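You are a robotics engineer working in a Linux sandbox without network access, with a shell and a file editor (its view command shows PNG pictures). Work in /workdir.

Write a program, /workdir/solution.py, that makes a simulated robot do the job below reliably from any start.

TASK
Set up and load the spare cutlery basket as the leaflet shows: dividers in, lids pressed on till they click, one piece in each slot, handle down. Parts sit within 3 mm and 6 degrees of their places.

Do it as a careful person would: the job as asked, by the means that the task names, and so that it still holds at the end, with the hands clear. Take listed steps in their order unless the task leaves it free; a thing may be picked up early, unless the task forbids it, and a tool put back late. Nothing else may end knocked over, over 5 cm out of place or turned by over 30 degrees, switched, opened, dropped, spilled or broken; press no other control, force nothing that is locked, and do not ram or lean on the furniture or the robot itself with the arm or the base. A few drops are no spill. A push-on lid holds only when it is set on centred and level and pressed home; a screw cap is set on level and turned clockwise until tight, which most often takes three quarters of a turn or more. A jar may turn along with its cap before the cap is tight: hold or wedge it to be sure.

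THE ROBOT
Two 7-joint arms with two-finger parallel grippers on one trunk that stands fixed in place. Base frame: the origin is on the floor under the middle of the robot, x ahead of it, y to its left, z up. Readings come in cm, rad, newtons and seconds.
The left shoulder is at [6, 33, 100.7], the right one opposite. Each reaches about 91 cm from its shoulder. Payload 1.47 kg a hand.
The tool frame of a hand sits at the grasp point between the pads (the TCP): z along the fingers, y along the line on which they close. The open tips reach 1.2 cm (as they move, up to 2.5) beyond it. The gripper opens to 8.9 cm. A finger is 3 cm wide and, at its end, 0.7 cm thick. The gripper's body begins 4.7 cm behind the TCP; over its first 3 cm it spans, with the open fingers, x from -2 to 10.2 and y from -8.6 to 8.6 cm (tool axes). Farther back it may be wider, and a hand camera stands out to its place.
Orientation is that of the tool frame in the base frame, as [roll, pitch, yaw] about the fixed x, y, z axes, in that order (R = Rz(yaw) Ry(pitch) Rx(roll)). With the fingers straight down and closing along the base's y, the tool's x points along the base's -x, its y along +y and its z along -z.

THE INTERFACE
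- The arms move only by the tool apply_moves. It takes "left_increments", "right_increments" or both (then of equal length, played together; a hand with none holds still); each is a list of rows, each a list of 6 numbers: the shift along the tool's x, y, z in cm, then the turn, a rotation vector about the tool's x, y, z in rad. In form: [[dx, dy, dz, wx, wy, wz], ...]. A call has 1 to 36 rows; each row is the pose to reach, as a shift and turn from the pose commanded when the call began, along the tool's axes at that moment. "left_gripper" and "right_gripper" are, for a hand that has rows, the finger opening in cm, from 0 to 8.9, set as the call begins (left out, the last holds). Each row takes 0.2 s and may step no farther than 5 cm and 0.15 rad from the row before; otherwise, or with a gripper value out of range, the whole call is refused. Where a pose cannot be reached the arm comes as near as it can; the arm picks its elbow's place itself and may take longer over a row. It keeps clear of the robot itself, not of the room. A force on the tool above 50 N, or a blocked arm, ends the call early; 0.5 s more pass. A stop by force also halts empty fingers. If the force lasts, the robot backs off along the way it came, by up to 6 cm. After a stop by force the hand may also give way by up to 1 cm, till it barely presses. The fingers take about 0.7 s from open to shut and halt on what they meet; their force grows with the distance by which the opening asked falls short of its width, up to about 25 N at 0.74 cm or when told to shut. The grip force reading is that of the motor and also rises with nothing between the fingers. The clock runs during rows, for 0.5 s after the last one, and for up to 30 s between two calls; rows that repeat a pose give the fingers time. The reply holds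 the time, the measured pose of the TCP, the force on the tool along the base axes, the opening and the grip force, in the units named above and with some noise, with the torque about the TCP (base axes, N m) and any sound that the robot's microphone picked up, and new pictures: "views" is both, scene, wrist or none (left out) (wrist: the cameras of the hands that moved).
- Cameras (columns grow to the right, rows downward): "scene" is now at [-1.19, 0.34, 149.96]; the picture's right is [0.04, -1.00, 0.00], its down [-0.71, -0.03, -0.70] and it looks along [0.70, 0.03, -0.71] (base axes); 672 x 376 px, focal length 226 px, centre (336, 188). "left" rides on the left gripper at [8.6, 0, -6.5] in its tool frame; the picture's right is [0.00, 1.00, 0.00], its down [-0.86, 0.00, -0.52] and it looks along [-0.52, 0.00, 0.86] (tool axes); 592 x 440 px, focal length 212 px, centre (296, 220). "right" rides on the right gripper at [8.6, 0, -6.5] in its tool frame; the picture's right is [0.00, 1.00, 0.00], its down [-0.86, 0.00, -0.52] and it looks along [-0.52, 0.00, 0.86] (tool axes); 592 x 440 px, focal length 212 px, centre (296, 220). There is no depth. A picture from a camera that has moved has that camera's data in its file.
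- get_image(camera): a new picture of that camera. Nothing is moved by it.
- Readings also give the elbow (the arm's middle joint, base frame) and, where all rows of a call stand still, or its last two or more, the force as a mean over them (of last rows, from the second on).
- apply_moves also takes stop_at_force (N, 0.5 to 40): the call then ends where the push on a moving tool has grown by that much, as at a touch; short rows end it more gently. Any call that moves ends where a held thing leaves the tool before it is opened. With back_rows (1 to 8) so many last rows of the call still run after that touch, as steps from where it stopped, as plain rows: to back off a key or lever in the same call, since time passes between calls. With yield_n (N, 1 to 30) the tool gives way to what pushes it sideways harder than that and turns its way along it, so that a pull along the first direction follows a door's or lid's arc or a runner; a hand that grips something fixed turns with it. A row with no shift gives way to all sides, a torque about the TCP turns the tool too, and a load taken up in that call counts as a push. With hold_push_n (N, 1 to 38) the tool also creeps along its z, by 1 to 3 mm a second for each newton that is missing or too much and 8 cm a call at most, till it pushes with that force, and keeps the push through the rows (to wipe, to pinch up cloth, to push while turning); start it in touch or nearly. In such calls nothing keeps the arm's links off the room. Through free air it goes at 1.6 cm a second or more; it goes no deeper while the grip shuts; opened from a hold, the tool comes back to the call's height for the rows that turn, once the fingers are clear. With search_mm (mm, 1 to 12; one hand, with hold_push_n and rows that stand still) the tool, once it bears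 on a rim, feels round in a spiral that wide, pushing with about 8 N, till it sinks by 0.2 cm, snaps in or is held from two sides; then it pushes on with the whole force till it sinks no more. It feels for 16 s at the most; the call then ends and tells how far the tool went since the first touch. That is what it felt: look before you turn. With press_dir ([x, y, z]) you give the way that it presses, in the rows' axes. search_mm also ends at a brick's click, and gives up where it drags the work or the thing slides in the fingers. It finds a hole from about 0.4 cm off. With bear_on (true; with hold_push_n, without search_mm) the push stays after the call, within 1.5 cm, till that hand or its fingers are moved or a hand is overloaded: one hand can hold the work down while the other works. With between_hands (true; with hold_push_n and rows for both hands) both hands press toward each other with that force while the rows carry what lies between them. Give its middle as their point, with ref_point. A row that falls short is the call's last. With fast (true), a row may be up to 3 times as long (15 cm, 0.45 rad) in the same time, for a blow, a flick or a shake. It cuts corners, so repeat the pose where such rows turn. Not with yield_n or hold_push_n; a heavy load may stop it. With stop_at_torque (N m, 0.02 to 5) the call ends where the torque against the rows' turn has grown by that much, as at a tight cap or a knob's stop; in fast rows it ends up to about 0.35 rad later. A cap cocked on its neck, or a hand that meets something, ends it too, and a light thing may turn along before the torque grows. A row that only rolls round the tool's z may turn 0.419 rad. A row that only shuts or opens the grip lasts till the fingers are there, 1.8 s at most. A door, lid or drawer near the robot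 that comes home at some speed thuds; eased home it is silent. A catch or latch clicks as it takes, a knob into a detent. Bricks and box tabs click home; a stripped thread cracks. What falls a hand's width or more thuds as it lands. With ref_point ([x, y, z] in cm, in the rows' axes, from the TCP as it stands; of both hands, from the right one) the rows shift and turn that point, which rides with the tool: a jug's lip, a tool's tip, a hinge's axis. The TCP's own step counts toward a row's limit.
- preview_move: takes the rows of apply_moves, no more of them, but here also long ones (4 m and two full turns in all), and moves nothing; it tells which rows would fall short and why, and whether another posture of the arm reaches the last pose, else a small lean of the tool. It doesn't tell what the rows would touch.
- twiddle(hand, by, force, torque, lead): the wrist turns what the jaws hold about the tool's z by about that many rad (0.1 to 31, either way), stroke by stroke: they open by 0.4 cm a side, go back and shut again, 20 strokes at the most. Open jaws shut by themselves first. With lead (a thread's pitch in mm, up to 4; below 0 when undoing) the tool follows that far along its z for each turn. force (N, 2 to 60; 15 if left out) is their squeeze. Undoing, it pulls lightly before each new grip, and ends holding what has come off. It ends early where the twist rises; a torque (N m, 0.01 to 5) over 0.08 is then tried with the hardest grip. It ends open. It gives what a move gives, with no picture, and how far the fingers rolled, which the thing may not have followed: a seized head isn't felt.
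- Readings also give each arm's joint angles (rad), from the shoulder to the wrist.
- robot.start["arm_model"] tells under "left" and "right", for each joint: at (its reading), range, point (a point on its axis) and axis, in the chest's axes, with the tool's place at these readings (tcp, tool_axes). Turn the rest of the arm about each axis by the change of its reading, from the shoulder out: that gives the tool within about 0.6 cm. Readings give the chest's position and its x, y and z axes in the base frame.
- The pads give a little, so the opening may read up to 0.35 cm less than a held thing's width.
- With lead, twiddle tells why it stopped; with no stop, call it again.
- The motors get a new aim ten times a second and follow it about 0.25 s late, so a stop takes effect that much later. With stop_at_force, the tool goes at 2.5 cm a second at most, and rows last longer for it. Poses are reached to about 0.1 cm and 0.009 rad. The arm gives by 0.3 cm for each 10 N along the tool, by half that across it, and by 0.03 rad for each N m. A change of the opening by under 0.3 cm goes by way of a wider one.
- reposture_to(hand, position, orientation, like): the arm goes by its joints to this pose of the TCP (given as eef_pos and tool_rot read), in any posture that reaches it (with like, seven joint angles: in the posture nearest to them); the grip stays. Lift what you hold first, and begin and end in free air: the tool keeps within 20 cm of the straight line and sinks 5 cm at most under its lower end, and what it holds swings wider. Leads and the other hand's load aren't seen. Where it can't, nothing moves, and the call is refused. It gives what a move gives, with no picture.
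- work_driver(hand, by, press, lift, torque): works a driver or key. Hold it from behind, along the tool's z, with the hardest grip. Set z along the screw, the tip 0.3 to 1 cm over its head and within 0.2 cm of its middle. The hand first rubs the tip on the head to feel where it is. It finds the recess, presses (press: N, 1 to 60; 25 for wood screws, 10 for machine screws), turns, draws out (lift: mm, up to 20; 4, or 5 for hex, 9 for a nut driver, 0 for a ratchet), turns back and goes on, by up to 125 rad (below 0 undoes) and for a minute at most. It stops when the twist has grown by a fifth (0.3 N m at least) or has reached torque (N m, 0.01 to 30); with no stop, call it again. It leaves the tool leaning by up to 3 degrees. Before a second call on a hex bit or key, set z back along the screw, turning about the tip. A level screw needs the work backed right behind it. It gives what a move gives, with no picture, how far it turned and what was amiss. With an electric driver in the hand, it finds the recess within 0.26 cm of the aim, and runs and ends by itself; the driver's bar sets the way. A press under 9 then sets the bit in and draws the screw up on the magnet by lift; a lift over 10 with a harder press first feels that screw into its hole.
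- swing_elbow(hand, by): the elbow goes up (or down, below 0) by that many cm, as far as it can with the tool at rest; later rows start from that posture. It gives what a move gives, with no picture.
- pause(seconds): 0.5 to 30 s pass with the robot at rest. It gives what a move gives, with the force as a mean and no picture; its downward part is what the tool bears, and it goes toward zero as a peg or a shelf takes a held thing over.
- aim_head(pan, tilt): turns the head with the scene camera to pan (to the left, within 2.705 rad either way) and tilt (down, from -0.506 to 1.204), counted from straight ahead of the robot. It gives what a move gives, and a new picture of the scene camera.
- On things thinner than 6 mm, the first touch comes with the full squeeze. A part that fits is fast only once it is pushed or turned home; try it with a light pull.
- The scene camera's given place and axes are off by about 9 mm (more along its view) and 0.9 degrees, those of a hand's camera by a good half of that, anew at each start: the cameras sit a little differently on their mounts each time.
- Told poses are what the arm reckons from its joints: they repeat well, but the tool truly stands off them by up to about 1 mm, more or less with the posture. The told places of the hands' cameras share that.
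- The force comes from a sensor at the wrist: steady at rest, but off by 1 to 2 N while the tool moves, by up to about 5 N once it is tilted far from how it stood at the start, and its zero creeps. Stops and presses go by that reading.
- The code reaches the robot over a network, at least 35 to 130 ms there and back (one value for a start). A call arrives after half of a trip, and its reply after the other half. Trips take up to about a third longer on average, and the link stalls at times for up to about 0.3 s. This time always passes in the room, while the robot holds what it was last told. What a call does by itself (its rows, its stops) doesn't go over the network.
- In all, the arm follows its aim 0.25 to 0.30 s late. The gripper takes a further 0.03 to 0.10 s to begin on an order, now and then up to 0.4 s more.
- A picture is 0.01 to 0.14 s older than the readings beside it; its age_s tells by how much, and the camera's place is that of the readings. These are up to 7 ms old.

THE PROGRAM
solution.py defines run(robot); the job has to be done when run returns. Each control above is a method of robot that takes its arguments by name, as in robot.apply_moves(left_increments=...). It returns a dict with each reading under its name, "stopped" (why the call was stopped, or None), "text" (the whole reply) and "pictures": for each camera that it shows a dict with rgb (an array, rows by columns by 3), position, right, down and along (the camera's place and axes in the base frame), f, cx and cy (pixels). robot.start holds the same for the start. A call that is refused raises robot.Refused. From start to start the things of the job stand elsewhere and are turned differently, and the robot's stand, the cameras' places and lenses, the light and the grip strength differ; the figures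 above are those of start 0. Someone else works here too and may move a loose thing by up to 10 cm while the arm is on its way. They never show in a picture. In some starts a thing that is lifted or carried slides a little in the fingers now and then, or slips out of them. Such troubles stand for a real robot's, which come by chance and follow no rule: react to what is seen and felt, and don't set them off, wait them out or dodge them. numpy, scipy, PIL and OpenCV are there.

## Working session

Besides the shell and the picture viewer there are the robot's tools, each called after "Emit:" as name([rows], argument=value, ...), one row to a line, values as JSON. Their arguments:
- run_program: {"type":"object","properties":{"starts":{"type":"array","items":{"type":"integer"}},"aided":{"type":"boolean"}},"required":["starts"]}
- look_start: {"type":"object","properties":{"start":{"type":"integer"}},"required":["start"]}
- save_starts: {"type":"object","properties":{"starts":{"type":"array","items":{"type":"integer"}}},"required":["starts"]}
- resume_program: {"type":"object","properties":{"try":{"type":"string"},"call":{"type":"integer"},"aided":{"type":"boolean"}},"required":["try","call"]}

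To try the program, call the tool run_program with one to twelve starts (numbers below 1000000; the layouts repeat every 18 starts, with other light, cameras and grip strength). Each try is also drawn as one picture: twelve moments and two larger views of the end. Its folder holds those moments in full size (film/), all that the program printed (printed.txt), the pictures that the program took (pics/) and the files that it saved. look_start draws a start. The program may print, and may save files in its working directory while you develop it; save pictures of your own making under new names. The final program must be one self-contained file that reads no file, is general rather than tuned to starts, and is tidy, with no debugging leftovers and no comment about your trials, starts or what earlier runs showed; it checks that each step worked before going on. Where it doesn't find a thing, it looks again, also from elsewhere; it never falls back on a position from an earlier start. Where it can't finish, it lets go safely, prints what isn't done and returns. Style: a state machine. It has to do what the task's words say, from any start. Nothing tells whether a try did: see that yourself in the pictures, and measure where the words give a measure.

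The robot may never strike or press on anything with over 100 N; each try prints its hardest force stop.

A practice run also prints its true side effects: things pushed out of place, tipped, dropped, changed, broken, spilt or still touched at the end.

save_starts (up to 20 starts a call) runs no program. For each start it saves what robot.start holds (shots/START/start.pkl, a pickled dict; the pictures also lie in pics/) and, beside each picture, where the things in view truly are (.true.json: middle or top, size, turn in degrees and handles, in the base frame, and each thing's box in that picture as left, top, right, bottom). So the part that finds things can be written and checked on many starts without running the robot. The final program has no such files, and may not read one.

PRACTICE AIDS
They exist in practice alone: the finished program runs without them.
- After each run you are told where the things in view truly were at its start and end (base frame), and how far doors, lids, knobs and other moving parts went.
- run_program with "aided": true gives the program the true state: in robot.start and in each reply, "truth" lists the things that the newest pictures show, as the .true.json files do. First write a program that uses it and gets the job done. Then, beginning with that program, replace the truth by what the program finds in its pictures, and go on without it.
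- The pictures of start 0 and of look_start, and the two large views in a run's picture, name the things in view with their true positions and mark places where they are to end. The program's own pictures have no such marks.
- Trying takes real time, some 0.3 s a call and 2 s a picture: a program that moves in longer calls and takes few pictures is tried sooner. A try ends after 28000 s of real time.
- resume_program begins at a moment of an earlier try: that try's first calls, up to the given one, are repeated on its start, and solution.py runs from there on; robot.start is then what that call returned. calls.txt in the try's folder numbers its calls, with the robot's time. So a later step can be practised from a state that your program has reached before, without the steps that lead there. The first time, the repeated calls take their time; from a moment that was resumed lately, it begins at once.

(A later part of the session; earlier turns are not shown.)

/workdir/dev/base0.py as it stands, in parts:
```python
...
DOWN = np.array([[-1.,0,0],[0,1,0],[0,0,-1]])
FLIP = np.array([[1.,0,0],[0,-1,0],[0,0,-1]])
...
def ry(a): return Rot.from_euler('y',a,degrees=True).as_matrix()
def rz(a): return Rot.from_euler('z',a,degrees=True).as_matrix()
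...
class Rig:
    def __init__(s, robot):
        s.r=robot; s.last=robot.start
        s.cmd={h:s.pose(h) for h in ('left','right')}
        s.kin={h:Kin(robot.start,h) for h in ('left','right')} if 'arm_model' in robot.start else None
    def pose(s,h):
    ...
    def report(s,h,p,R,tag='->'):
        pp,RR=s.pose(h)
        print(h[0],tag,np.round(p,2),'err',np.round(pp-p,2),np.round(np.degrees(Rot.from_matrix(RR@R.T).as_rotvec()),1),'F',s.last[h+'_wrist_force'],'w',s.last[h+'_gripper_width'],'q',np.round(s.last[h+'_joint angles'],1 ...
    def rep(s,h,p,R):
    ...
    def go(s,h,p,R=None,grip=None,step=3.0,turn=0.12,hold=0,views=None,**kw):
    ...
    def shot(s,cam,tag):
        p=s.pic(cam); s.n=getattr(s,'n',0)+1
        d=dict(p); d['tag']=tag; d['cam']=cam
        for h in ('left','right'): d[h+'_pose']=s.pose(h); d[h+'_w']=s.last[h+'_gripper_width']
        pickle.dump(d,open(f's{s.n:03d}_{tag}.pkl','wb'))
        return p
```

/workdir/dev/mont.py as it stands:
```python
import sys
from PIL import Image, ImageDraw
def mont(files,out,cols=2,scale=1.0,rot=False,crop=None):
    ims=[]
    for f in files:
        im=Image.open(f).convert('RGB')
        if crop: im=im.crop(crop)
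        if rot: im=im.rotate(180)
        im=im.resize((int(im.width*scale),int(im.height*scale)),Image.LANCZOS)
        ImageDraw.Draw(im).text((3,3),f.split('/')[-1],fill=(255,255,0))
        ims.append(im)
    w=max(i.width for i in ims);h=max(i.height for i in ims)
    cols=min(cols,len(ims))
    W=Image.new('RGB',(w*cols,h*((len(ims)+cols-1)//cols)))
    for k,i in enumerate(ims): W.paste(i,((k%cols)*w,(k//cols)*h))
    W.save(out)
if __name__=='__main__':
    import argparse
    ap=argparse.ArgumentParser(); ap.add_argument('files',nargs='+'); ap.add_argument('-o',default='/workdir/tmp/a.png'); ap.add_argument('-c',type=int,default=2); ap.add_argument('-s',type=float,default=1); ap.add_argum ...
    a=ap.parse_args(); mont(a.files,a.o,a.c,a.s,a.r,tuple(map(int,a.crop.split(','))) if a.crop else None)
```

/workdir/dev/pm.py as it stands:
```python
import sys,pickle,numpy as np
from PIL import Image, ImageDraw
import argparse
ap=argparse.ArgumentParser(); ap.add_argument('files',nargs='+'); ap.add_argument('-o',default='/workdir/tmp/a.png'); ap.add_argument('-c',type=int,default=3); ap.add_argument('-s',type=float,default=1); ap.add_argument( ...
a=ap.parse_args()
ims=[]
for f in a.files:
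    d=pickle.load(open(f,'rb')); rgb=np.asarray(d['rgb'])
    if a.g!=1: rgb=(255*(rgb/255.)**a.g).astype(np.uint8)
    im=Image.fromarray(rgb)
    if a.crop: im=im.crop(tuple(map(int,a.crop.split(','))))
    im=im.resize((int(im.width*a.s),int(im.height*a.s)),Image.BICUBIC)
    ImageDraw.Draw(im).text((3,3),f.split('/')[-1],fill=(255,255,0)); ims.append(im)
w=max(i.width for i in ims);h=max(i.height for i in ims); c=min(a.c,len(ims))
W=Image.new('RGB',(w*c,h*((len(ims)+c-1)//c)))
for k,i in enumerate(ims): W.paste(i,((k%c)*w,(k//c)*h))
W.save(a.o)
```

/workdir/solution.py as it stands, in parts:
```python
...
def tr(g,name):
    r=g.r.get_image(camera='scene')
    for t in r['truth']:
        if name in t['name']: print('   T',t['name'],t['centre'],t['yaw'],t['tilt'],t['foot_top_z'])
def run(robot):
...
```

```bash
cd /workdir/runs/006_start6; sed -e 's/ q \[[^]]*\]//' printed.txt | grep -v '^left_\|^right_\|^chest\|^head' | cut -c1-260 | head -96 | grep -v "^r -> .*err \[[ -]*0.0[0-9]* *-*0.0[0-9]* *-*0.0[0-9]* *\].*w 2.[05]"; python3 ../../dev/pm.py s001*.pkl s002*.pkl s003*.pkl s004*.pkl s013*.pkl s016*.pkl -c 3 -g 0.8
```

```text
l -> [ 35.  45. 110.] err [-0.02 -0.04 -0.08] [-0.2 -0.1 -0.1] F [0.1, 0.0, 0.1] w 8.88 t 2.4
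r rep [ 50. -15. 102.] err [-0.08 -0.04 -0.04] [ 0.1 -0.2  0. ] F [-0.1, -0.4, 0.5] w 8.88 t 4.8
l rep [52. 16. 98.] err [ 0.    0.02 -0.06] [ 0.1 -0.1 -0.1] F [-1.0, -1.1, -0.3] w 8.88 t 10.8
r -> [ 43.  -10.7  88. ] err [0.   0.04 0.  ] [-0.1  0.  -0. ] F [0.1, -0.3, 0.6] w 2.48 t 12.7
r -> [ 43.  -10.7  82.6] err [-0.06  0.03 -0.04] [ 0. -0. -0.] F [-0.1, -0.1, 0.5] w 2.48 t 13.9
r -> [ 43.  -10.7  82.6] err [-0.06  0.03 -0.05] [-0.1  0.  -0. ] F [0.0, -0.3, 0.4] w 0.41 t 15.2
grip 17.8
r -> [ 43.  -10.7  93. ] err [ 0.    0.01 -0.01] [ 0. -0. -0.] F [0.3, -0.4, -0.2] w 0.41 t 17.0
r -> [ 59.2 -13.3  91. ] err [-0.01 -0.03  0.02] [ 0. -0. -0.] F [-0.1, -0.3, 0.0] w 0.41 t 19.0
r -> [ 59.2 -13.3  89.5] err [-0.01 -0.03 -0.03] [ 0. -0. -0.] F [0.0, -0.1, 0.2] w 0.41 t 20.7
r -> [ 59.2 -13.3  82.3] err [0.08 0.01 0.64] [ 0. -0. -0.] F [-0.1, -0.4, 1.1] w 0.41 t 24.5 stopped in row 15 (right hand): the force on the tool changed by as much as was asked; the commanded pose now lies on the row's line, as far along as the tool got
r -> [ 59.28 -13.29  82.94] err [-0.01  0.    0.  ] [0. 0. 0.] F [-0.2, -0.1, 0.7] w 2.0 t 25.9
   T basket divider [43.0, -0.3, 78.4] -90.0 0 [74.8, 82.1]
   T basket divider [43.0, -5.5, 78.4] -90.0 0 [74.8, 82.1]
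   T basket divider [59.3, -13.3, 78.8] -90.0 0 [75.2, 82.5]
r -> [43.  -5.5 88. ] err [-0.06 -0.07 -0.01] [-0.1 -0.1 -0.1] F [0.0, -0.2, 0.0] w 2.48 t 29.5
r -> [43.  -5.5 82.6] err [-0.09 -0.02 -0.08] [-0.1  0.  -0. ] F [0.0, -0.3, 0.6] w 2.48 t 30.7
r -> [43.  -5.5 82.6] err [-0.09 -0.01 -0.06] [ 0. -0. -0.] F [0.2, -0.1, 0.6] w 0.41 t 32.2
grip 17.5
r -> [43.  -5.5 93. ] err [-0.11 -0.04 -0.05] [-0.1  0.  -0. ] F [0.2, -0.4, 0.1] w 0.41 t 34.0
r -> [59.35 -7.4  91.  ] err [-0.08 -0.02 -0.01] [ 0. -0. -0.] F [-0.4, 0.3, 0.5] w 0.41 t 36.0
r -> [59.35 -7.4  89.5 ] err [-0.12 -0.01 -0.03] [ 0. -0. -0.] F [-0.2, -0.2, 0.2] w 0.41 t 37.8
r -> [59.35 -7.4  82.3 ] err [-0.12  0.    0.61] [ 0. -0. -0.] F [-0.2, 0.0, 1.1] w 0.41 t 41.4 stopped in row 15 (right hand): the force on the tool changed by as much as was asked; the commanded pose now lies on the row's line, as far along as the tool got
r -> [59.23 -7.4  82.91] err [0. 0. 0.] [0. 0. 0.] F [-0.1, 0.0, 0.5] w 2.0 t 42.9
   T basket divider [43.0, -0.3, 78.4] -90.0 0 [74.8, 82.1]
   T basket divider [59.3, -7.4, 78.8] -90.0 0 [75.2, 82.5]
   T basket divider [59.3, -13.4, 78.8] -90.0 0 [75.2, 82.5]
r -> [43.  -0.3 88. ] err [ 0.05 -0.04 -0.02] [-0.1 -0.2 -0. ] F [-0.1, -0.4, 0.3] w 2.48 t 46.3
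r -> [43.  -0.3 82.6] err [ 0.02 -0.04 -0.01] [-0.1  0.  -0. ] F [-0.1, 0.0, 0.3] w 2.48 t 47.5
r -> [43.  -0.3 82.6] err [ 0.02 -0.04 -0.02] [-0.1  0.  -0. ] F [-0.3, -0.1, 0.2] w 0.41 t 48.8
grip 17.9
r -> [43.  -0.3 93. ] err [ 0.05 -0.04 -0.04] [-0.1  0.  -0. ] F [-0.3, -0.4, 0.1] w 0.41 t 50.6
r -> [59.05 -1.5  91.  ] err [ 0.07  0.03 -0.04] [-0.1  0.  -0. ] F [-0.1, -0.2, -0.1] w 0.41 t 52.5
r -> [59.05 -1.5  89.5 ] err [0.02 0.06 0.01] [ 0. -0. -0.] F [-0.1, 0.4, 0.6] w 0.41 t 54.2
r -> [59.05 -1.5  82.3 ] err [0.12 0.07 0.67] [-0.1  0.  -0. ] F [-0.2, -0.2, 1.5] w 0.41 t 58.0 stopped in row 15 (right hand): the force on the tool changed by as much as was asked; the commanded pose now lies on the row's line, as far along as the tool got
r -> [59.17 -1.43 82.97] err [-0.11 -0.08  0.01] [0. 0. 0.] F [-0.1, -0.5, 0.4] w 2.0 t 59.4
   T basket divider [59.1, -1.5, 78.8] -90.0 0 [75.2, 82.5]
   T basket divider [59.3, -7.5, 78.8] -90.0 0 [75.2, 82.5]
   T basket divider [59.3, -13.5, 78.8] -90.0 0 [75.2, 82.5]
r -> [ 45. -20.  95.] err [-0.1  -0.07 -0.05] [ 0.1 -0.1  0. ] F [0.1, 0.1, 0.4] w 2.0 t 63.0
l -> [ 45.  30. 105.] err [ 0.02  0.04 -0.05] [-0.1 -0.2 -0.2] F [-0.3, 0.8, -0.1] w 8.88 t 66.2
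r -> [ 58.  -37.1  90. ] err [ 0.05 -0.07 -0.07] [0.2 0.1 0.1] F [0.1, 0.1, 0.2] w 4.0 t 68.7
r -> [ 61.2 -41.5  86. ] err [ 0.01 -0.01 -0.08] [0.2 0.  0.1] F [-0.3, -0.3, 0.3] w 3.77 t 70.0
r -> [ 61.2  -41.5   77.55] err [-0.05 -0.09  0.02] [0.1 0.  0.1] F [-0.3, -0.1, 0.3] w 3.77 t 71.8
r -> [ 61.2  -41.5   77.55] err [-0.04 -0.09  0.01] [0.1 0.  0.1] F [0.0, -0.3, 0.3] w 2.44 t 73.3
grip 20.3
r -> [ 61.2 -41.5  84. ] err [ 0.   -0.01 -0.04] [ 0.1 -0.1  0.1] F [-0.3, -0.3, 0.2] w 2.44 t 75.9
   T coffee spoon [55.9, -37.1, 76.2] -90.0 90 [75.7, 76.7]
   T coffee spoon [55.9, -41.5, 82.6] -91.0 90 [82.1, 83.1]
   T coffee spoon [55.9, -45.9, 76.2] -92.0 90 [75.7, 76.7]
r -> [ 61.2 -41.5  77.6] err [ 0.   -0.04  0.  ] [ 0.1 -0.1  0.1] F [-0.1, 0.0, 0.2] w 2.44 t 79.3
r -> [ 61.2 -41.5  77.6] err [ 0.   -0.05  0.01] [ 0.1 -0.1  0.1] F [-0.2, 0.1, 0.2] w 3.81 t 80.6
r -> [ 61.2 -41.5  88. ] err [-0.03 -0.08  0.02] [ 0.1 -0.1  0.1] F [0.1, -0.3, 0.5] w 3.81 t 82.2
r -> [ 61.9 -28.2  86. ] err [-0.07 -0.05 -0.05] [ 0.  -0.1  0.1] F [-0.2, 0.2, 0.3] w 3.18 t 83.8
r -> [ 61.9  -28.2   77.55] err [-0.05 -0.09 -0.04] [ 0.  -0.1  0.1] F [-0.1, -0.1, 0.4] w 3.18 t 85.6
r -> [ 61.9  -28.2   77.55] err [-0.05 -0.08 -0.04] [ 0.  -0.1  0.1] F [-0.2, 0.0, 0.4] w 1.85 t 87.2
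grip 19.7
r -> [ 61.9 -28.2  84. ] err [-0.07 -0.06 -0.04] [ 0.  -0.1  0.1] F [-0.3, -0.1, 0.1] w 1.85 t 89.7
   T cake fork [56.1, -23.8, 76.2] -90.0 90 [75.8, 76.7]
   T cake fork [56.1, -28.3, 82.7] -91.0 90 [82.2, 83.1]
   T cake fork [56.1, -32.6, 76.2] -90.0 90 [75.8, 76.7]
r -> [ 61.9 -28.2  77.6] err [-0.06 -0.09 -0.04] [ 0.  -0.1  0.1] F [-0.2, 0.0, 0.0] w 1.85 t 93.2
r -> [ 61.9 -28.2  77.6] err [-0.07 -0.09 -0.04] [ 0.  -0.1  0.1] F [-0.1, 0.1, 0.5] w 3.26 t 94.5
r -> [ 61.9 -28.2  88. ] err [-0.03 -0.11 -0.02] [ 0.  -0.1  0.1] F [0.1, 0.0, 0.5] w 3.26 t 96.0
l -> [64.7 17.3 92. ] err [ 0.   -0.01 -0.05] [ 0.2 -0.  -0.3] F [0.0, 0.2, 0.4] w 4.88 t 98.4
l -> [64.7  17.3  77.55] err [ 0.01  0.07 -0.05] [ 0.1 -0.1 -0.3] F [-0.1, 0.1, 0.2] w 4.88 t 100.7
l -> [64.7  17.3  77.55] err [ 0.01  0.07 -0.01] [ 0.1 -0.1 -0.3] F [0.1, 0.2, 0.1] w 3.55 t 102.5
grip 20.1
l -> [64.7 17.3 84. ] err [ 0.07  0.03 -0.02] [ 0.1 -0.2 -0.3] F [-0.1, -0.1, -0.7] w 3.55 t 105.1
   T soup spoon [58.0, 22.4, 76.1] -89.0 90 [75.5, 76.7]
   T soup spoon [58.0, 17.3, 82.5] -89.0 90 [81.9, 83.2]
   T soup spoon [58.0, 12.2, 76.1] -90.0 90 [75.5, 76.7]
time: 110.8
   T soup spoon [58.0, 22.4, 76.1] -89.0 90 [75.5, 76.7]
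   T soup spoon [58.0, 17.3, 82.5] -89.0 90 [81.8, 83.2]
   T soup spoon [58.0, 12.2, 76.1] -90.0 90 [75.5, 76.7]
l -> [64.7 17.3 77.6] err [ 0.05  0.05 -0.01] [ 0.1 -0.1 -0.3] F [-0.3, 0.1, -0.2] w 3.55 t 114.2
l -> [64.7 17.3 77.6] err [ 0.05  0.03 -0.01] [ 0.1 -0.1  0. ] F [-0.1, 0.1, -0.1] w 4.92 t 115.5
l -> [64.7 17.3 92. ] err [0.02 0.   0.01] [ 0.1 -0.1  0. ] F [-0.1, 0.1, -0.1] w 4.92 t 117.3
l -> [65.5 31.6 92. ] err [ 0.   -0.03  0.  ] [ 0.  -0.1 -0.1] F [0.1, 0.2, -0.4] w 3.85 t 118.8
l -> [65.5  31.6  77.55] err [0.   0.04 0.03] [ 0.1 -0.1  0. ] F [-0.1, 0.3, 0.1] w 3.85 t 121.2
l -> [65.5  31.6  77.55] err [0.09 0.03 0.04] [ 0.1 -0.1  0. ] F [-0.1, 0.2, 0.4] w 2.48 t 122.8
grip 20.2
l -> [65.5 31.6 84. ] err [ 0.06 -0.03  0.  ] [ 0.1 -0.2  0. ] F [-0.1, 0.1, -0.4] w 2.48 t 125.3
   T dinner fork [58.3, 36.0, 76.2] -88.0 90 [75.8, 76.7]
   T dinner fork [58.2, 31.6, 82.6] -90.0 90 [82.2, 83.1]
   T dinner fork [58.3, 27.1, 76.2] -90.0 90 [75.8, 76.7]
time: 131.0
   T dinner fork [58.3, 36.0, 76.2] -88.0 90 [75.8, 76.7]
   T dinner fork [58.2, 31.6, 82.6] -90.0 90 [82.1, 83.1]
   T dinner fork [58.3, 27.1, 76.2] -90.0 90 [75.8, 76.7]
l -> [65.5 31.6 77.6] err [0.08 0.   0.01] [ 0.1 -0.1  0. ] F [-0.3, 0.2, -0.2] w 2.48 t 134.4
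l -> [65.5 31.6 77.6] err [0.08 0.01 0.01] [ 0.1 -0.1  0. ] F [-0.1, 0.4, 0.2] w 3.81 t 135.7
```

View /workdir/tmp/a.png

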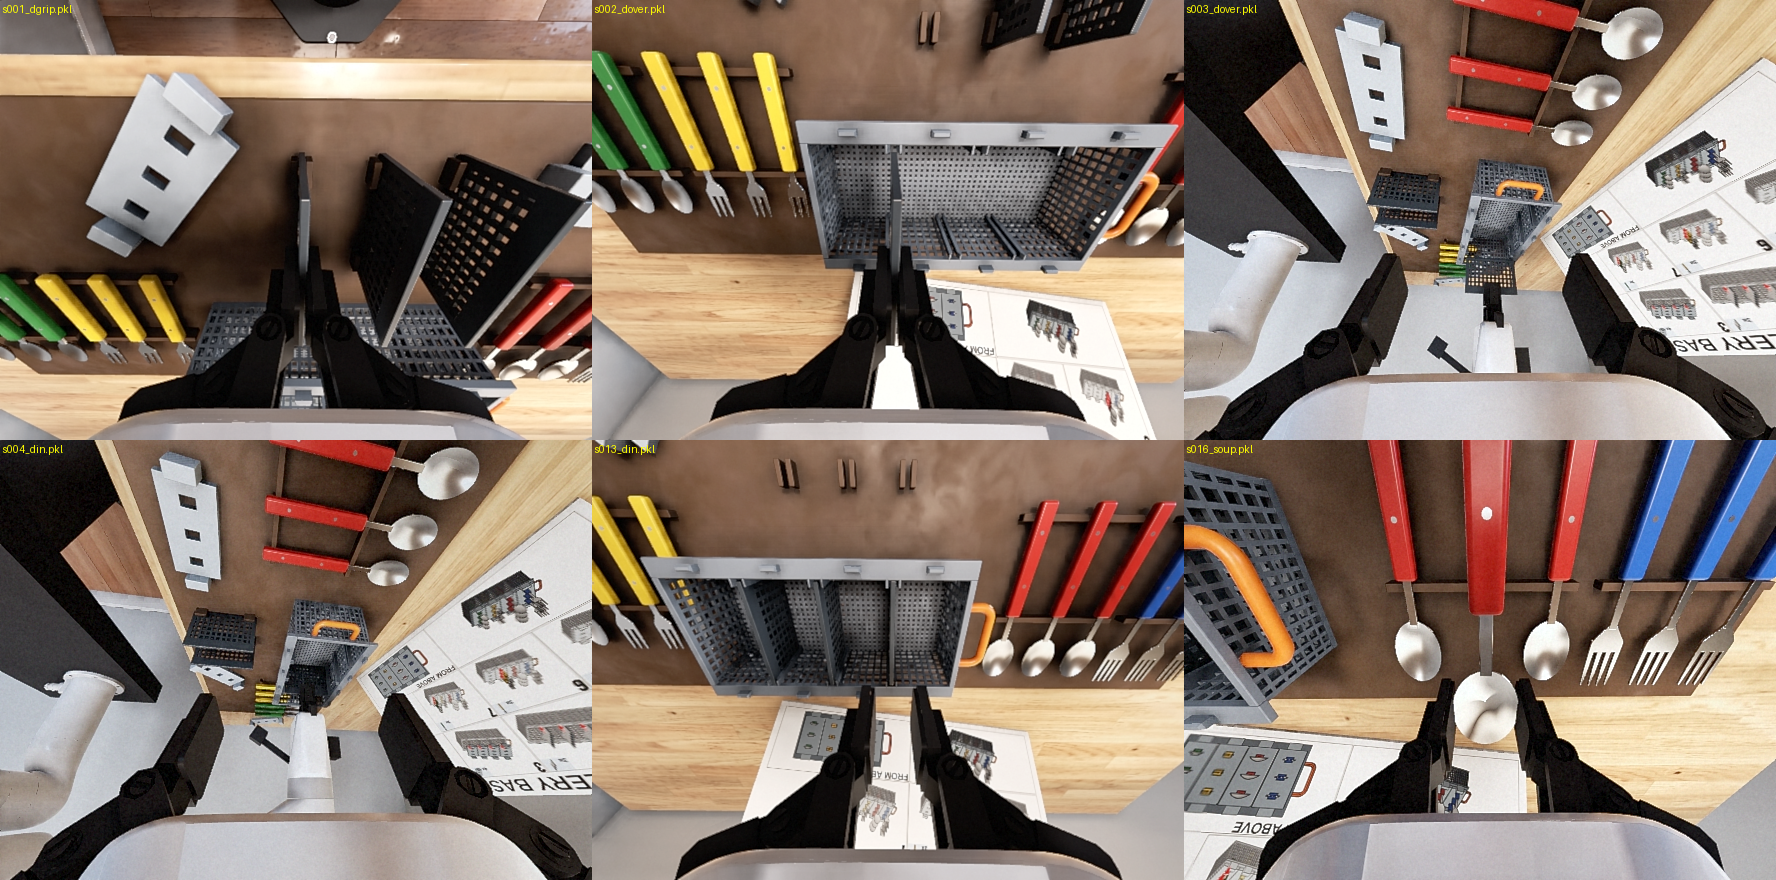

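```bash
cd /workdir; grep -n "63.0 s" runs/006_start6/calls.txt; sed -i "s|s.kin={h:Kin(robot.start,h) for h in ('left','right')} if 'arm_model' in robot.start else None|st=robot.start if 'arm_model' in robot.start else pickle.load(open('/workdir/shots/6/start.pkl','rb')); s.kin={h:Kin(st,h) for h in ('left','right')}|" dev/base0.py
cat dev/base0.py > solution.py; cat >> solution.py <<'EOF'
def tr(g,name,cam='scene'):
    r=g.r.get_image(camera=cam)
    for t in r['truth']:
        if name in t['name']: print('   T',t['name'],t['centre'],t['yaw'],t['tilt'],t['foot_top_z'])
def run(robot):
    print(list(robot.start.keys()))
    g=Rig(robot)
    X,Y=43.0,-5.5
    BX,BY=59.2,-7.45
    g.go('left',[45,30,105],DOWN)
    b=20
    T=ry(-b)@FLIP
    for h,c,yaw,by in (('right',(39.7,-20.4),-43,-2.95),('left',(40.5,12.5),86,2.95),('left',(42.8,36.3),-78,8.85)):
        R=rz(yaw)@T
        off=np.array([-5.97-0.5,0,1.0+1.5*np.sin(np.radians(b))])-2.45*T[:,2]
        p=np.array([c[0],c[1],74.8])+rz(yaw)@off
        g.rep(h,p+[0,0,12],R)
        g.go(h,p+[0,0,3],R,grip=4.5); g.shot(h,'lidpre')
        g.go(h,p,R,hold=1,stop_at_force=5)
        g.go(h,p,R,grip=0,hold=3); g.shot(h,'lidgrip')
        g.go(h,p+[0,0,13],R,step=2)
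        q=np.array([BX,BY+by,82.7])+off
        g.go(h,q+[0,0,2],T,hold=1); g.shot(h,'lidover'); tr(g,'lid',h)
        g.go(h,q+[0,0,1],T,hold=1)
        g.go(h,q-[0,0,.3],T,step=.08,stop_at_force=3); g.shot(h,'lidon'); tr(g,'lid',h)
        g.go(h,g.cmd[h][0],grip=4.2,hold=2)
        g.go(h,g.cmd[h][0]+[0,0,6]); g.shot(h,'lidfree'); tr(g,'lid',h)
        q=np.array([BX+1,BY+by,83.5+1.5*np.sin(np.radians(b))])-2.5*T[:,2]
        g.go(h,q+[0,0,1.5],T,grip=0,hold=3)
        g.go(h,q-[0,0,.5],T,step=.1,stop_at_force=3)
        for k in range(7):
            g.go(h,g.cmd[h][0]-[0,0,.15],T,hold=2)
            if g.last[h+'_wrist_force'][2]>32: break
        g.go(h,q+[0,0,8],T,grip=4); g.shot(h,'lidhome'); tr(g,'lid',h); tr(g,'basket',h)
        g.go(h,[45,30 if h=='left' else -35,102],T)
EOF
```

```text
47:47 63.0 s apply_moves
```

Emit:
resume_program(try="runs/006_start6", call=47, aided=true)

```text
start 6: the program ran to its end; ended at 183 s after 97 calls; force stops 0; side effects: none; picture: runs/007_start6/film.png
truly, at the start (base frame, cm): basket divider middle [43.0, -0.3, 78.4], turned -90.0 degrees; basket divider middle [43.0, -5.5, 78.4], turned -90.0 degrees; basket divider middle [43.0, -10.7, 78.4], turned -90.0 degrees; dinner fork middle [58.3, 36.0, 76.2], turned -90.0 degrees; dinner fork middle [58.3, 31.6, 76.2], turned -90.0 degrees; dinner fork middle [58.3, 27.2, 76.2], turned -90.0 degrees; soup spoon middle [58.0, 22.4, 76.1], turned -90.0 degrees; soup spoon middle [58.0, 17.3, 76.1], turned -90.0 degrees; soup spoon middle [58.0, 12.2, 76.1], turned -90.0 degrees; cake fork middle [56.1, -23.8, 76.2], turned -90.0 degrees; cake fork middle [56.1, -28.2, 76.2], turned -90.0 degrees; cake fork middle [56.1, -32.6, 76.2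], turned -90.0 degrees; coffee spoon middle [55.9, -37.1, 76.2], turned -90.0 degrees; coffee spoon middle [55.9, -41.5, 76.2], turned -90.0 degrees; coffee spoon middle [55.9, -45.9, 76.2], turned -90.0 degrees; slotted lid middle [42.8, 36.3, 75.9], turned 12.0 degrees
truly, at the end (base frame, cm): basket divider middle [59.6, -4.9, 79.2], turned -96.0 degrees; basket divider middle [59.1, -10.9, 79.5], turned -96.0 degrees; basket divider middle [58.4, -16.8, 79.9], turned -96.0 degrees; dinner fork middle [58.3, 36.0, 76.2], turned -90.0 degrees; dinner fork middle [58.3, 31.6, 76.2], turned -90.0 degrees; dinner fork middle [58.3, 27.2, 76.2], turned -90.0 degrees; soup spoon middle [58.0, 22.4, 76.1], turned -90.0 degrees; soup spoon middle [58.0, 17.3, 76.1], turned -90.0 degrees; soup spoon middle [58.0, 12.2, 76.1], turned -90.0 degrees; cake fork middle [56.1, -24.3, 76.4], turned 0.0 degrees; cake fork middle [56.1, -28.2, 76.2], turned -90.0 degrees; cake fork middle [56.1, -32.6, 76.2], turned -90.0 degrees; coffee spoon middle [55.9, -37.1, 76.2], turned -90.0 degrees; coffee spoon middle [55.9, -41.5, 76.2], turned -90.0 degrees; coffee spoon middle [55.9, -45.9, 76.2], turned -90.0 degrees; slotted lid middle [59.5, 2.8, 83.4], turned 84.0 degrees
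, 0.9, 2.1, -0.8, 0.7, 1.3] t 161.9 stopped in row 6 (left hand): the force on the tool changed by as much as was asked; the commanded pose now lies on the row's line, as far along as the tool got
   T slotted lid [59.3, 1.5, 84.7] 90.0 0 [83.6, 85.9]
l -> [51.99  1.37 87.42] err [-0.02  0.01 -0.03] [0. 0. 0.] F [0.5, -1.3, -0.6] w 4.22 q [-0.2, 0.4, 0.9, 2.1, -0.8, 0.7, 1.3] t 163.3
l -> [51.99  1.37 93.42] err [-0.07  0.1  -0.13] [-0.   0.  -0.1] F [0.4, -1.5, -0.6] w 4.22 q [-0.2, 0.3, 1.0, 2.0, -0.6, 0.8, 1.1] t 164.5
   T slotted lid [59.4, 2.8, 83.4] 84.0 18 [81.4, 85.3]
l -> [59.34  1.4  87.86] err [-0.03  0.08 -0.08] [-0.1  0.1  0.1] F [0.3, -1.3, -0.5] w 0.0 q [-0.1, 0.6, 0.8, 1.8, -0.8, 0.8, 1.1] t 166.6
l -> [59.34  1.4  85.86] err [-0.07 -0.02  0.49] [-0.1  0.1  0.1] F [0.0, -1.2, 0.2] w 0.0 q [-0.1, 0.6, 0.8, 1.8, -0.9, 0.8, 1.2] t 170.6 stopped in row 17 (left hand): the force on the tool changed by as much as was asked; the commanded pose now lies on the row's line, as far along as the tool got
l -> [59.27  1.38 86.2 ] err [0.04 0.05 0.16] [-0.1  0.1 -0.4] F [0.7, -1.7, 1.4] w 0.0 q [-0.1, 0.6, 0.8, 1.8, -0.9, 0.8, 1.2] t 171.8
l -> [59.27  1.38 86.05] err [0.05 0.05 0.3 ] [-0.1  0.1 -0.4] F [-0.7, -0.4, 5.1] w 0.0 q [-0.1, 0.6, 0.8, 1.8, -0.9, 0.8, 1.2] t 172.9
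l -> [59.27  1.38 85.9 ] err [0.06 0.04 0.45] [-0.1  0.1 -0.4] F [-1.1, 0.2, 6.7] w 0.0 q [-0.1, 0.6, 0.8, 1.8, -0.9, 0.8, 1.2] t 174.1
l -> [59.27  1.38 85.75] err [0.09 0.01 0.59] [-0.1  0.  -0.4] F [-2.1, 1.0, 9.6] w 0.0 q [-0.1, 0.6, 0.8, 1.8, -0.9, 0.8, 1.2] t 175.2
l -> [59.27  1.38 85.6 ] err [0.1  0.01 0.73] [-0.2 -0.1 -0.4] F [-1.2, 1.0, 10.6] w 0.0 q [-0.1, 0.6, 0.8, 1.8, -0.9, 0.8, 1.2] t 176.4
l -> [59.27  1.38 85.45] err [ 0.12 -0.01  0.87] [-0.2 -0.2 -0.4] F [-2.1, 2.1, 13.6] w 0.0 q [-0.1, 0.6, 0.8, 1.8, -0.9, 0.8, 1.2] t 177.6
l -> [59.27  1.38 85.3 ] err [ 0.15 -0.05  1.  ] [-0.2 -0.2 -0.4] F [-2.5, 2.4, 15.2] w 0.0 q [-0.1, 0.6, 0.8, 1.8, -0.9, 0.8, 1.2] t 178.7
l -> [59.34  1.4  94.36] err [ 0.03  0.13 -0.01] [-0.2  0.2 -0.4] F [0.3, -1.1, -0.6] w 4.0 q [-0.1, 0.5, 0.9, 1.8, -0.7, 0.9, 1.0] t 180.1
   T slotted lid [59.5, 2.8, 83.4] 84.0 18 [81.4, 85.3]
   T basket divider [59.6, -4.9, 79.2] -96.0 4 [75.5, 82.9]
   T basket divider [59.1, -10.9, 79.5] -96.0 3 [75.9, 83.2]
   T basket divider [58.4, -16.8, 79.9] -96.0 3 [76.2, 83.5]
l -> [ 45.  30. 102.] err [0.14 0.11 0.01] [-0.2  0.  -0.4] F [0.3, -1.4, -0.6] w 4.0 q [-0.4, -0.6, 0.4, 2.5, 0.3, 0.9, -0.2] t 183.0
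```

```bash
cd /workdir/runs/007_start6; sed -e 's/ q \[[^]]*\]//' -e 's/the force on the tool changed.*//' printed.txt | cut -c1-220 | head -52; ls *.pkl | tr '\n' ' '; python3 ../../dev/pm.py s00[1-6]*.pkl s009*.pkl s01[02]*.pkl -c 3 -g 0.8
```

```text
['stopped', 'text', 'time', 'left_eef_pos', 'left_tool_rot', 'left_wrist_force', 'left_torque', 'left_gripper_width', 'left_gripper_force', 'left_joint angles', 'left_elbow', 'right_eef_pos', 'right_tool_rot', 'right_wri
l -> [ 45.  30. 105.] err [-0.03 -0.08  0.03] [ 0.2 -0.1 -0. ] F [-0.3, 0.8, 0.0] w 8.88 t 66.2
r rep [ 34.36 -15.42  90.62] err [0.05 0.02 0.  ] [-0.1  0.1  0.1] F [0.1, 0.1, 0.4] w 2.0 t 72.1
r -> [ 34.36 -15.42  81.62] err [-0.03 -0.    0.01] [-0.2  0.1  0.1] F [-0.2, 0.5, 0.1] w 4.48 t 73.3
r -> [ 34.36 -15.42  78.62] err [ 0.01  0.03 -0.03] [-0.1 -0.   0.1] F [0.3, -0.1, 0.5] w 4.48 t 75.3
r -> [ 34.36 -15.42  78.62] err [ 0.01  0.03 -0.02] [-0.1 -0.   0.1] F [-0.4, 0.1, 0.2] w 2.81 t 77.0
r -> [ 34.36 -15.42  91.62] err [-0.01  0.01  0.  ] [-0.   0.1  0.1] F [-0.1, 0.2, -0.2] w 2.81 t 79.2
r -> [ 51.89 -10.4   88.52] err [ 0.02 -0.04 -0.03] [ 0.2  0.  -0. ] F [0.4, 0.3, 0.4] w 2.81 t 81.3
   T slotted lid [42.8, 36.3, 75.9] 12.0 0 [74.8, 77.0]
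r -> [ 51.89 -10.4   87.52] err [-0.    0.05  0.01] [ 0.2  0.1 -0.1] F [0.1, 0.0, 0.5] w 2.81 t 82.4
r -> [ 51.89 -10.4   86.22] err [0.02 0.02 0.88] [ 0.1  0.1 -0.1] F [0.1, -0.5, 0.6] w 2.81 t 84.4 stopped in row 8 (right hand): 
   T slotted lid [42.8, 36.3, 75.9] 12.0 0 [74.8, 77.0]
r -> [ 51.91 -10.38  87.1 ] err [0.   0.01 0.  ] [0. 0. 0.] F [0.2, 0.2, 0.8] w 4.22 t 85.9
r -> [ 51.91 -10.38  93.1 ] err [-0.06 -0.03 -0.05] [0.1 0.1 0.1] F [0.2, 0.1, 0.3] w 4.22 t 86.9
   T slotted lid [42.8, 36.3, 75.9] 12.0 0 [74.8, 77.0]
r -> [ 59.34 -10.4   87.86] err [0.02 0.01 0.04] [-0.  -0.2 -0.1] F [0.0, 0.2, 0.5] w 0.0 t 89.0
r -> [ 59.34 -10.4   85.86] err [ 0.02 -0.03  0.16] [-0.  -0.2 -0.1] F [0.3, 0.3, 2.9] w 0.0 t 93.5
r -> [ 59.34 -10.4   85.71] err [ 0.05 -0.02  0.3 ] [-0.  -0.3 -0. ] F [-0.6, -0.2, 6.0] w 0.0 t 94.7
r -> [ 59.34 -10.4   85.56] err [ 0.05 -0.01  0.45] [-0.  -0.4 -0.1] F [-0.2, -0.7, 7.0] w 0.0 t 95.8
r -> [ 59.34 -10.4   85.41] err [0.05 0.   0.58] [ 0.  -0.5  0. ] F [-1.8, -1.3, 10.0] w 0.0 t 97.0
r -> [ 59.34 -10.4   85.26] err [0.06 0.01 0.72] [ 0.  -0.5  0. ] F [-2.4, -1.9, 11.3] w 0.0 t 98.2
r -> [ 59.34 -10.4   85.11] err [0.05 0.   0.81] [ 0.  -0.5 -0.1] F [-3.5, -2.5, 11.8] w 0.0 t 99.4 heard: snap
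r -> [ 59.34 -10.4   84.96] err [0.07 0.01 0.96] [ 0.  -0.5 -0.1] F [-6.0, -3.0, 14.9] w 0.0 t 100.5
r -> [ 59.34 -10.4   84.81] err [0.08 0.02 1.1 ] [-0.  -0.6 -0.1] F [-5.1, -3.4, 15.5] w 0.0 t 101.7
r -> [ 59.34 -10.4   94.36] err [-0.04 -0.03 -0.  ] [ 0.2 -0.1  0. ] F [0.1, 0.2, 0.8] w 4.0 t 103.0
   T slotted lid [42.8, 36.3, 75.9] 12.0 0 [74.8, 77.0]
   T basket divider [59.5, -4.9, 79.3] -96.0 5 [75.7, 83.0]
   T basket divider [59.0, -10.8, 79.8] -96.0 5 [76.1, 83.4]
   T basket divider [58.4, -16.8, 80.2] -96.0 5 [76.6, 83.9]
r -> [ 45. -35. 102.] err [ 0.   -0.06  0.  ] [-0.  -0.3  0.2] F [-0.1, 0.0, 0.6] w 4.0 t 105.8
l rep [39.99  5.21 90.62] err [ 0.03 -0.07 -0.05] [ 0.3 -0.2 -0.1] F [0.9, 0.8, -0.1] w 8.88 t 108.1
l -> [39.99  5.21 81.62] err [ 0.04 -0.01 -0.02] [0.2 0.2 0. ] F [1.1, 0.7, -0.3] w 4.51 t 109.3
l -> [39.99  5.21 78.62] err [-0.04  0.01 -0.01] [0.1 0.2 0. ] F [1.0, 0.8, 0.0] w 4.51 t 111.3
l -> [39.99  5.21 78.62] err [-0.04  0.01  0.  ] [0.2 0.2 0. ] F [1.1, 1.0, 0.0] w 2.81 t 113.1
l -> [39.99  5.21 91.62] err [-0.05  0.04  0.02] [-0.1  0.  -0.1] F [1.0, 0.7, -0.5] w 2.81 t 115.1
l -> [51.89 -4.5  88.52] err [-0.04 -0.03  0.  ] [0.2 0.1 0.1] F [0.2, -1.4, -1.1] w 2.81 t 118.4
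   T slotted lid [42.8, 36.3, 75.9] 12.0 0 [74.8, 77.0]
l -> [51.89 -4.5  87.52] err [-0.04  0.   -0.01] [0.2 0.1 0.1] F [0.2, -1.4, -1.2] w 2.81 t 119.5
l -> [51.89 -4.5  86.22] err [ 0.05 -0.05  0.89] [-0.2 -0.1  0.1] F [0.2, -1.3, -0.3] w 2.81 t 122.2 stopped in row 11 (left hand): 
   T slotted lid [42.8, 36.3, 75.9] 12.0 0 [74.8, 77.0]
l -> [51.94 -4.55 87.11] err [0. 0. 0.] [0. 0. 0.] F [0.3, -1.5, -0.7] w 4.22 t 123.7
l -> [51.94 -4.55 93.11] err [-0.09  0.03 -0.04] [-0.  -0.  -0.1] F [0.0, -1.3, -1.1] w 4.22 t 124.7
   T slotted lid [42.8, 36.3, 75.9] 12.0 0 [74.8, 77.0]
l -> [59.34 -4.5  87.86] err [-0.02  0.03 -0.04] [ 0.4  0.2 -0.1] F [0.2, -1.5, -0.6] w 0.0 t 126.8
l -> [59.34 -4.5  85.86] err [-0.    0.01  0.58] [ 0.4  0.2 -0.1] F [0.0, -1.2, -0.3] w 0.0 t 130.6 stopped in row 16 (left hand): 
l -> [59.34 -4.49 86.29] err [-0.03  0.05  0.07] [-0.2 -0.2  0. ] F [0.0, -1.8, -0.1] w 0.0 t 131.8
l -> [59.34 -4.49 86.14] err [-0.01  0.04  0.22] [-0.2 -0.3  0. ] F [-0.6, -1.0, 2.3] w 0.0 t 132.9
l -> [59.34 -4.49 85.99] err [0.01 0.03 0.36] [-0.2 -0.3  0. ] F [-1.1, -0.4, 3.6] w 0.0 t 134.1
l -> [59.34 -4.49 85.84] err [ 0.07 -0.01  0.48] [-0.4 -0.4 -0. ] F [-1.8, 0.2, 5.9] w 0.0 t 135.2
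l -> [59.34 -4.49 85.69] err [ 0.08 -0.03  0.63] [-0.4 -0.5 -0. ] F [-1.4, 0.5, 6.8] w 0.0 t 136.4
l -> [59.34 -4.49 85.54] err [ 0.11 -0.05  0.77] [-0.5 -0.6 -0.1] F [-2.3, 1.3, 9.4] w 0.0 t 137.6
l -> [59.34 -4.49 85.39] err [ 0.12 -0.08  0.93] [-0.6 -0.6 -0.1] F [-2.7, 1.0, 10.5] w 0.0 t 138.7
s001_lidpre.pkl s002_lidgrip.pkl s003_lidover.pkl s004_lidon.pkl s005_lidfree.pkl s006_lidhome.pkl s007_lidpre.pkl s008_lidgrip.pkl s009_lidover.pkl s010_lidon.pkl s011_lidfree.pkl s012_lidhome.pkl s013_lidpre.pkl s014_lidgrip.pkl s015_lidover.pkl s016_lidon.pkl s017_lidfree.pkl s018_lidhome.pkl 
```

View /workdir/tmp/a.png

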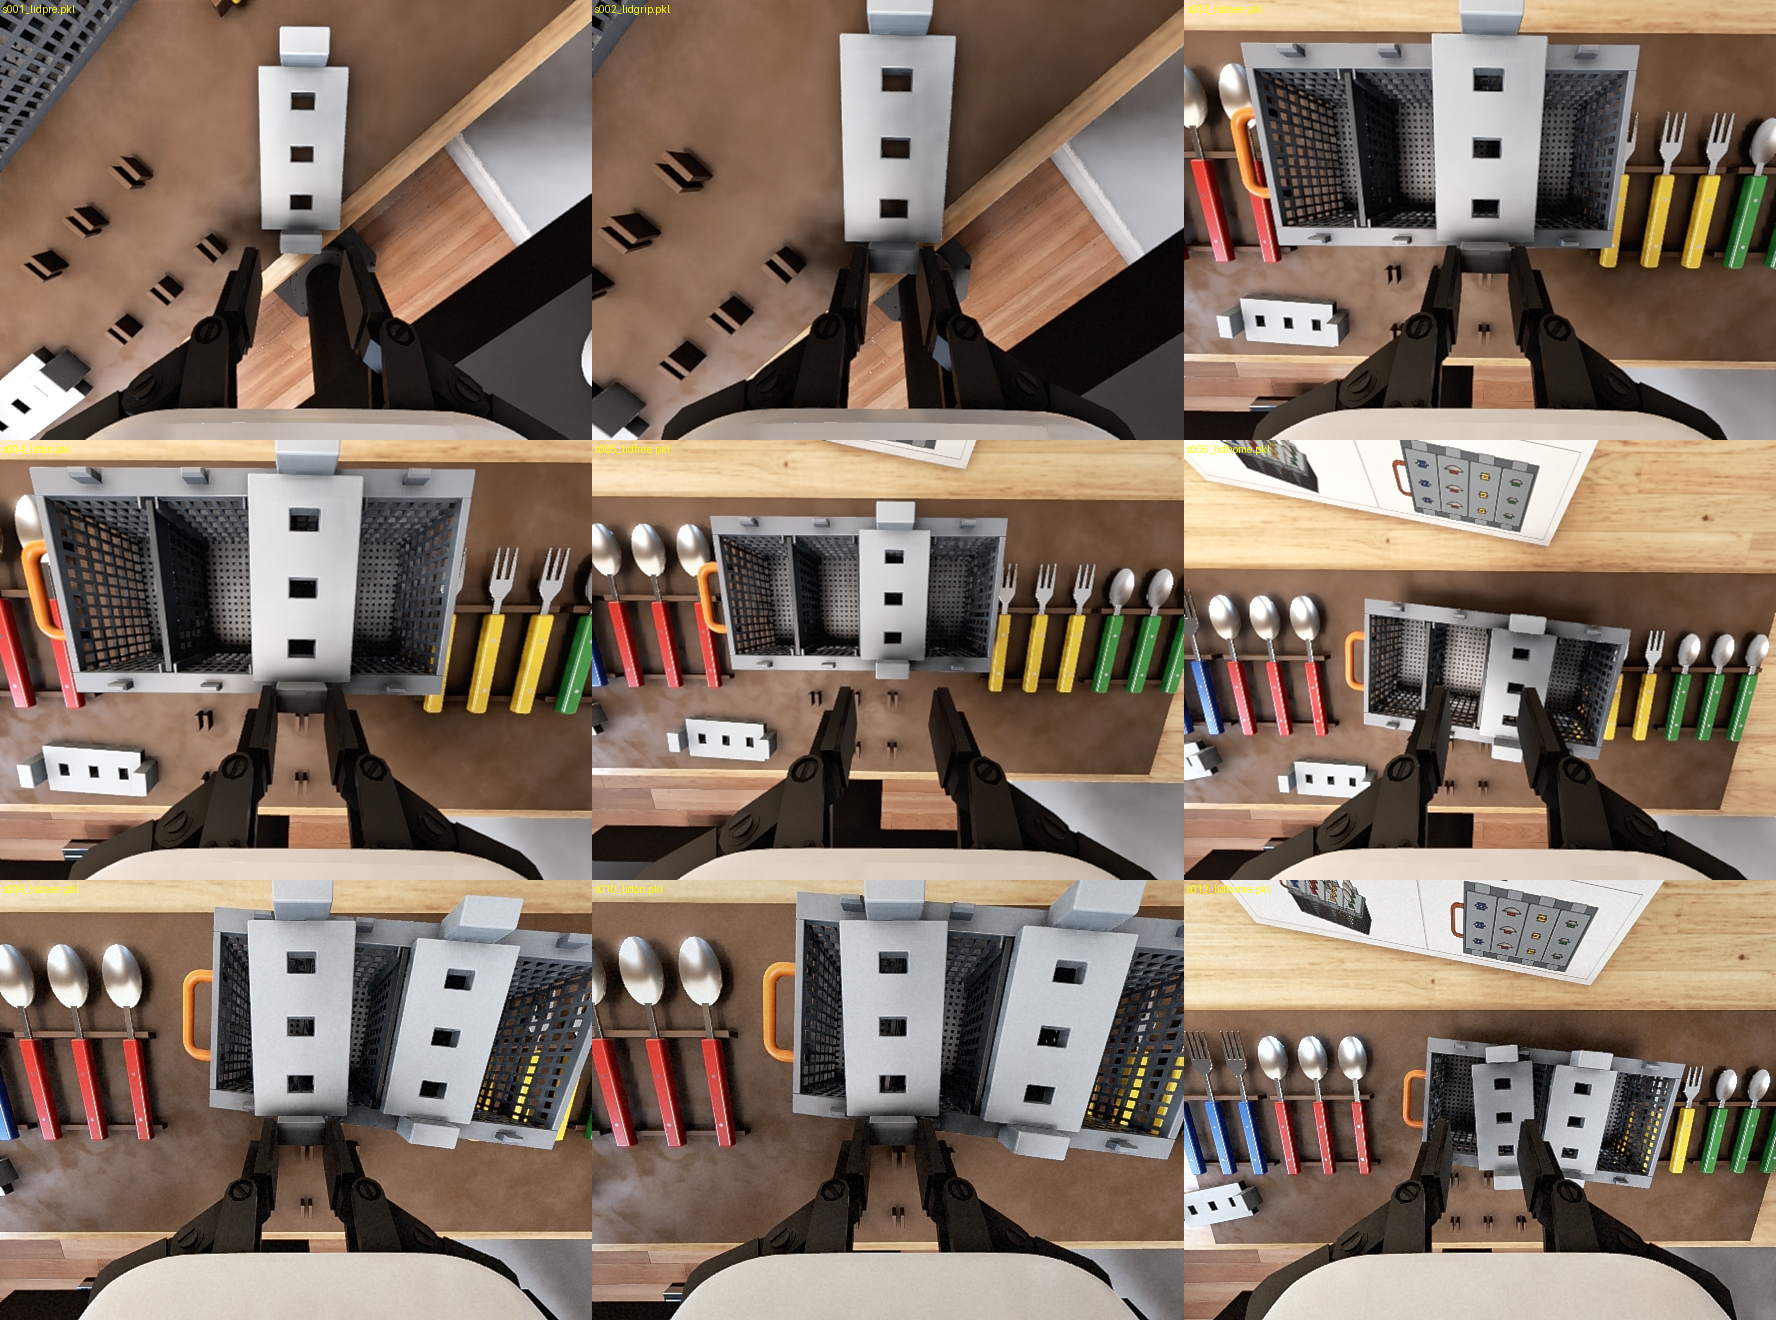

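```bash
cd /workdir
cat dev/base0.py > solution.py; cat >> solution.py <<'EOF'
def tr(g,name,cam='scene'):
    r=g.r.get_image(camera=cam)
    for t in r['truth']:
        if name in t['name'] and t['centre'][2]>76.5: print('   T',t['name'],t['centre'],t['yaw'],t['tilt'],t['foot_top_z'])
def O(psi,b): return rz(psi)@ry(-b)@DOWN
def tip(p,R): return np.array(p,float)-2.45*R[:,2]
def run(robot):
    g=Rig(robot)
    X,Y=43.0,-5.5
    BX,BY=59.2,-7.45
    g.go('left',[45,30,105],DOWN)
    b=20
    T=ry(-b)@FLIP
    for h,c,yaw,by in (('right',(39.7,-20.4),-43,-3),('left',(40.5,12.5),86,3)):
        R=rz(yaw)@T
        off=np.array([-5.97-0.5,0,1.0+1.5*np.sin(np.radians(b))])-2.45*T[:,2]
        p=np.array([c[0],c[1],74.8])+rz(yaw)@off
        g.rep(h,p+[0,0,12],R)
        g.go(h,p+[0,0,3],R,grip=4.5)
        g.go(h,p,R,hold=1,stop_at_force=5)
        g.go(h,p,R,grip=0,hold=3)
        g.go(h,p+[0,0,13],R,step=2)
        q=np.array([BX,BY+by,82.7])+off
        g.go(h,q+[0,0,2],T,hold=1)
        g.go(h,q+[0,0,1],T,hold=1)
        g.go(h,q-[0,0,.3],T,step=.06,stop_at_force=6); g.shot(h,'lidon')
        g.go(h,g.cmd[h][0],grip=4.2,hold=2)
        g.go(h,g.cmd[h][0]+[0,0,4]); g.shot(h,'lidfree')
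        for dx in ((-3.5,4) if h=='right' else (0,)):
            q=np.array([BX+1.4+dx,BY+by,83.5+1.5*np.sin(np.radians(b))])-2.45*T[:,2]
            g.go(h,q+[0,0,3],T,grip=2.6,hold=2)
            g.go(h,q+[0,0,.6],T)
            g.go(h,q-[0,0,1.5],T,step=.1,stop_at_force=22)
            g.go(h,q+[0,0,3],T)
        g.go(h,q+[0,0,6],T); g.shot(h,'lidhome')
        g.go(h,[45,30 if h=='left' else -35,102],T)
    I,H='right','left'
    for k,(y,hh,w) in enumerate(((Y-18.3,13.6,3.4),(Y-31.6,12.7,4.0))):
        R=O(180,-30)
        p=tip([X+5.5+5.2,y,75.9],R)
        g.rep(I,p+[-2,0,12],R); g.shot(I,'cutpre')
        g.go(I,p+[0,0,3],grip=2.8); g.go(I,p,hold=1); g.go(I,p,grip=0,hold=3)
        g.go(I,p+[0,0,3],step=1); g.go(I,p+[-10,0,5])
        R=O(90,-30)
        p=tip([X,Y+2,75.9],R)
        g.go(I,p+[0,0,5],R); g.go(I,p+[0,0,-1],step=.3,stop_at_force=3)
        g.go(I,g.cmd[I][0],grip=2.6,hold=2); g.go(I,p+[0,0,8]); g.shot(I,'laid')
        g.go(I,[X,Y-25,100],O(179,0)); g.go(I,[X,Y-25,100],O(-90,-45))
        R=O(-90,0)
        p=tip([X,Y+2+5.2-4,74.95],R)
        g.rep(H,p+[0,0,12],R); g.shot(H,'laid')
        g.go(H,p+[0,0,3],grip=2.8); g.go(H,p,hold=1,stop_at_force=5); g.go(H,p,grip=0,hold=3); g.go(H,p+[0,0,8],step=2)
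        R=O(-90,-45)
        p=tip([X,Y+2+5.2-hh,75.25+8],R)+1.0*R[:,2]
        g.go(I,p-5*R[:,2],R,grip=w,hold=1); g.shot(I,'offer'); g.shot('scene','offer')
        g.go(I,p,hold=1); g.go(I,p,grip=0,hold=3); g.shot(I,'both')
        g.go(H,g.cmd[H][0],grip=3,hold=2); g.go(H,g.cmd[H][0]+[0,4,6]); g.go(H,[X,Y+28,95]); g.shot(I,'held')
        R=O(0,45)
        g.go(I,p+[0,0,8]);
        q=tip([BX+3.25*(1-k),BY-3,75.2+hh],R)+1.0*R[:,2]
        g.go(I,q+[-8,0,12],R); g.go(I,q+[0,0,9.3],hold=2); g.shot(I,'hover'); tr(g,'')
        g.go(I,q+[0,0,7.5],step=.1,stop_at_force=3); g.shot(I,'enter')
        if g.bad: g.go(I,g.cmd[I][0],hold=8,hold_push_n=8,search_mm=4,press_dir=list(R.T@[0,0,-1]))
        g.go(I,g.cmd[I][0]*[1,1,0]+[0,0,q[2]-.3],step=.4,stop_at_force=4); g.shot(I,'in')
        g.go(I,g.cmd[I][0],grip=w,hold=2); g.go(I,g.cmd[I][0]-6*R[:,2],step=2); g.shot(I,'out'); tr(g,'')
        g.go(I,[45,-25,105],O(-60,0))
EOF
```

```text
(no output)
```

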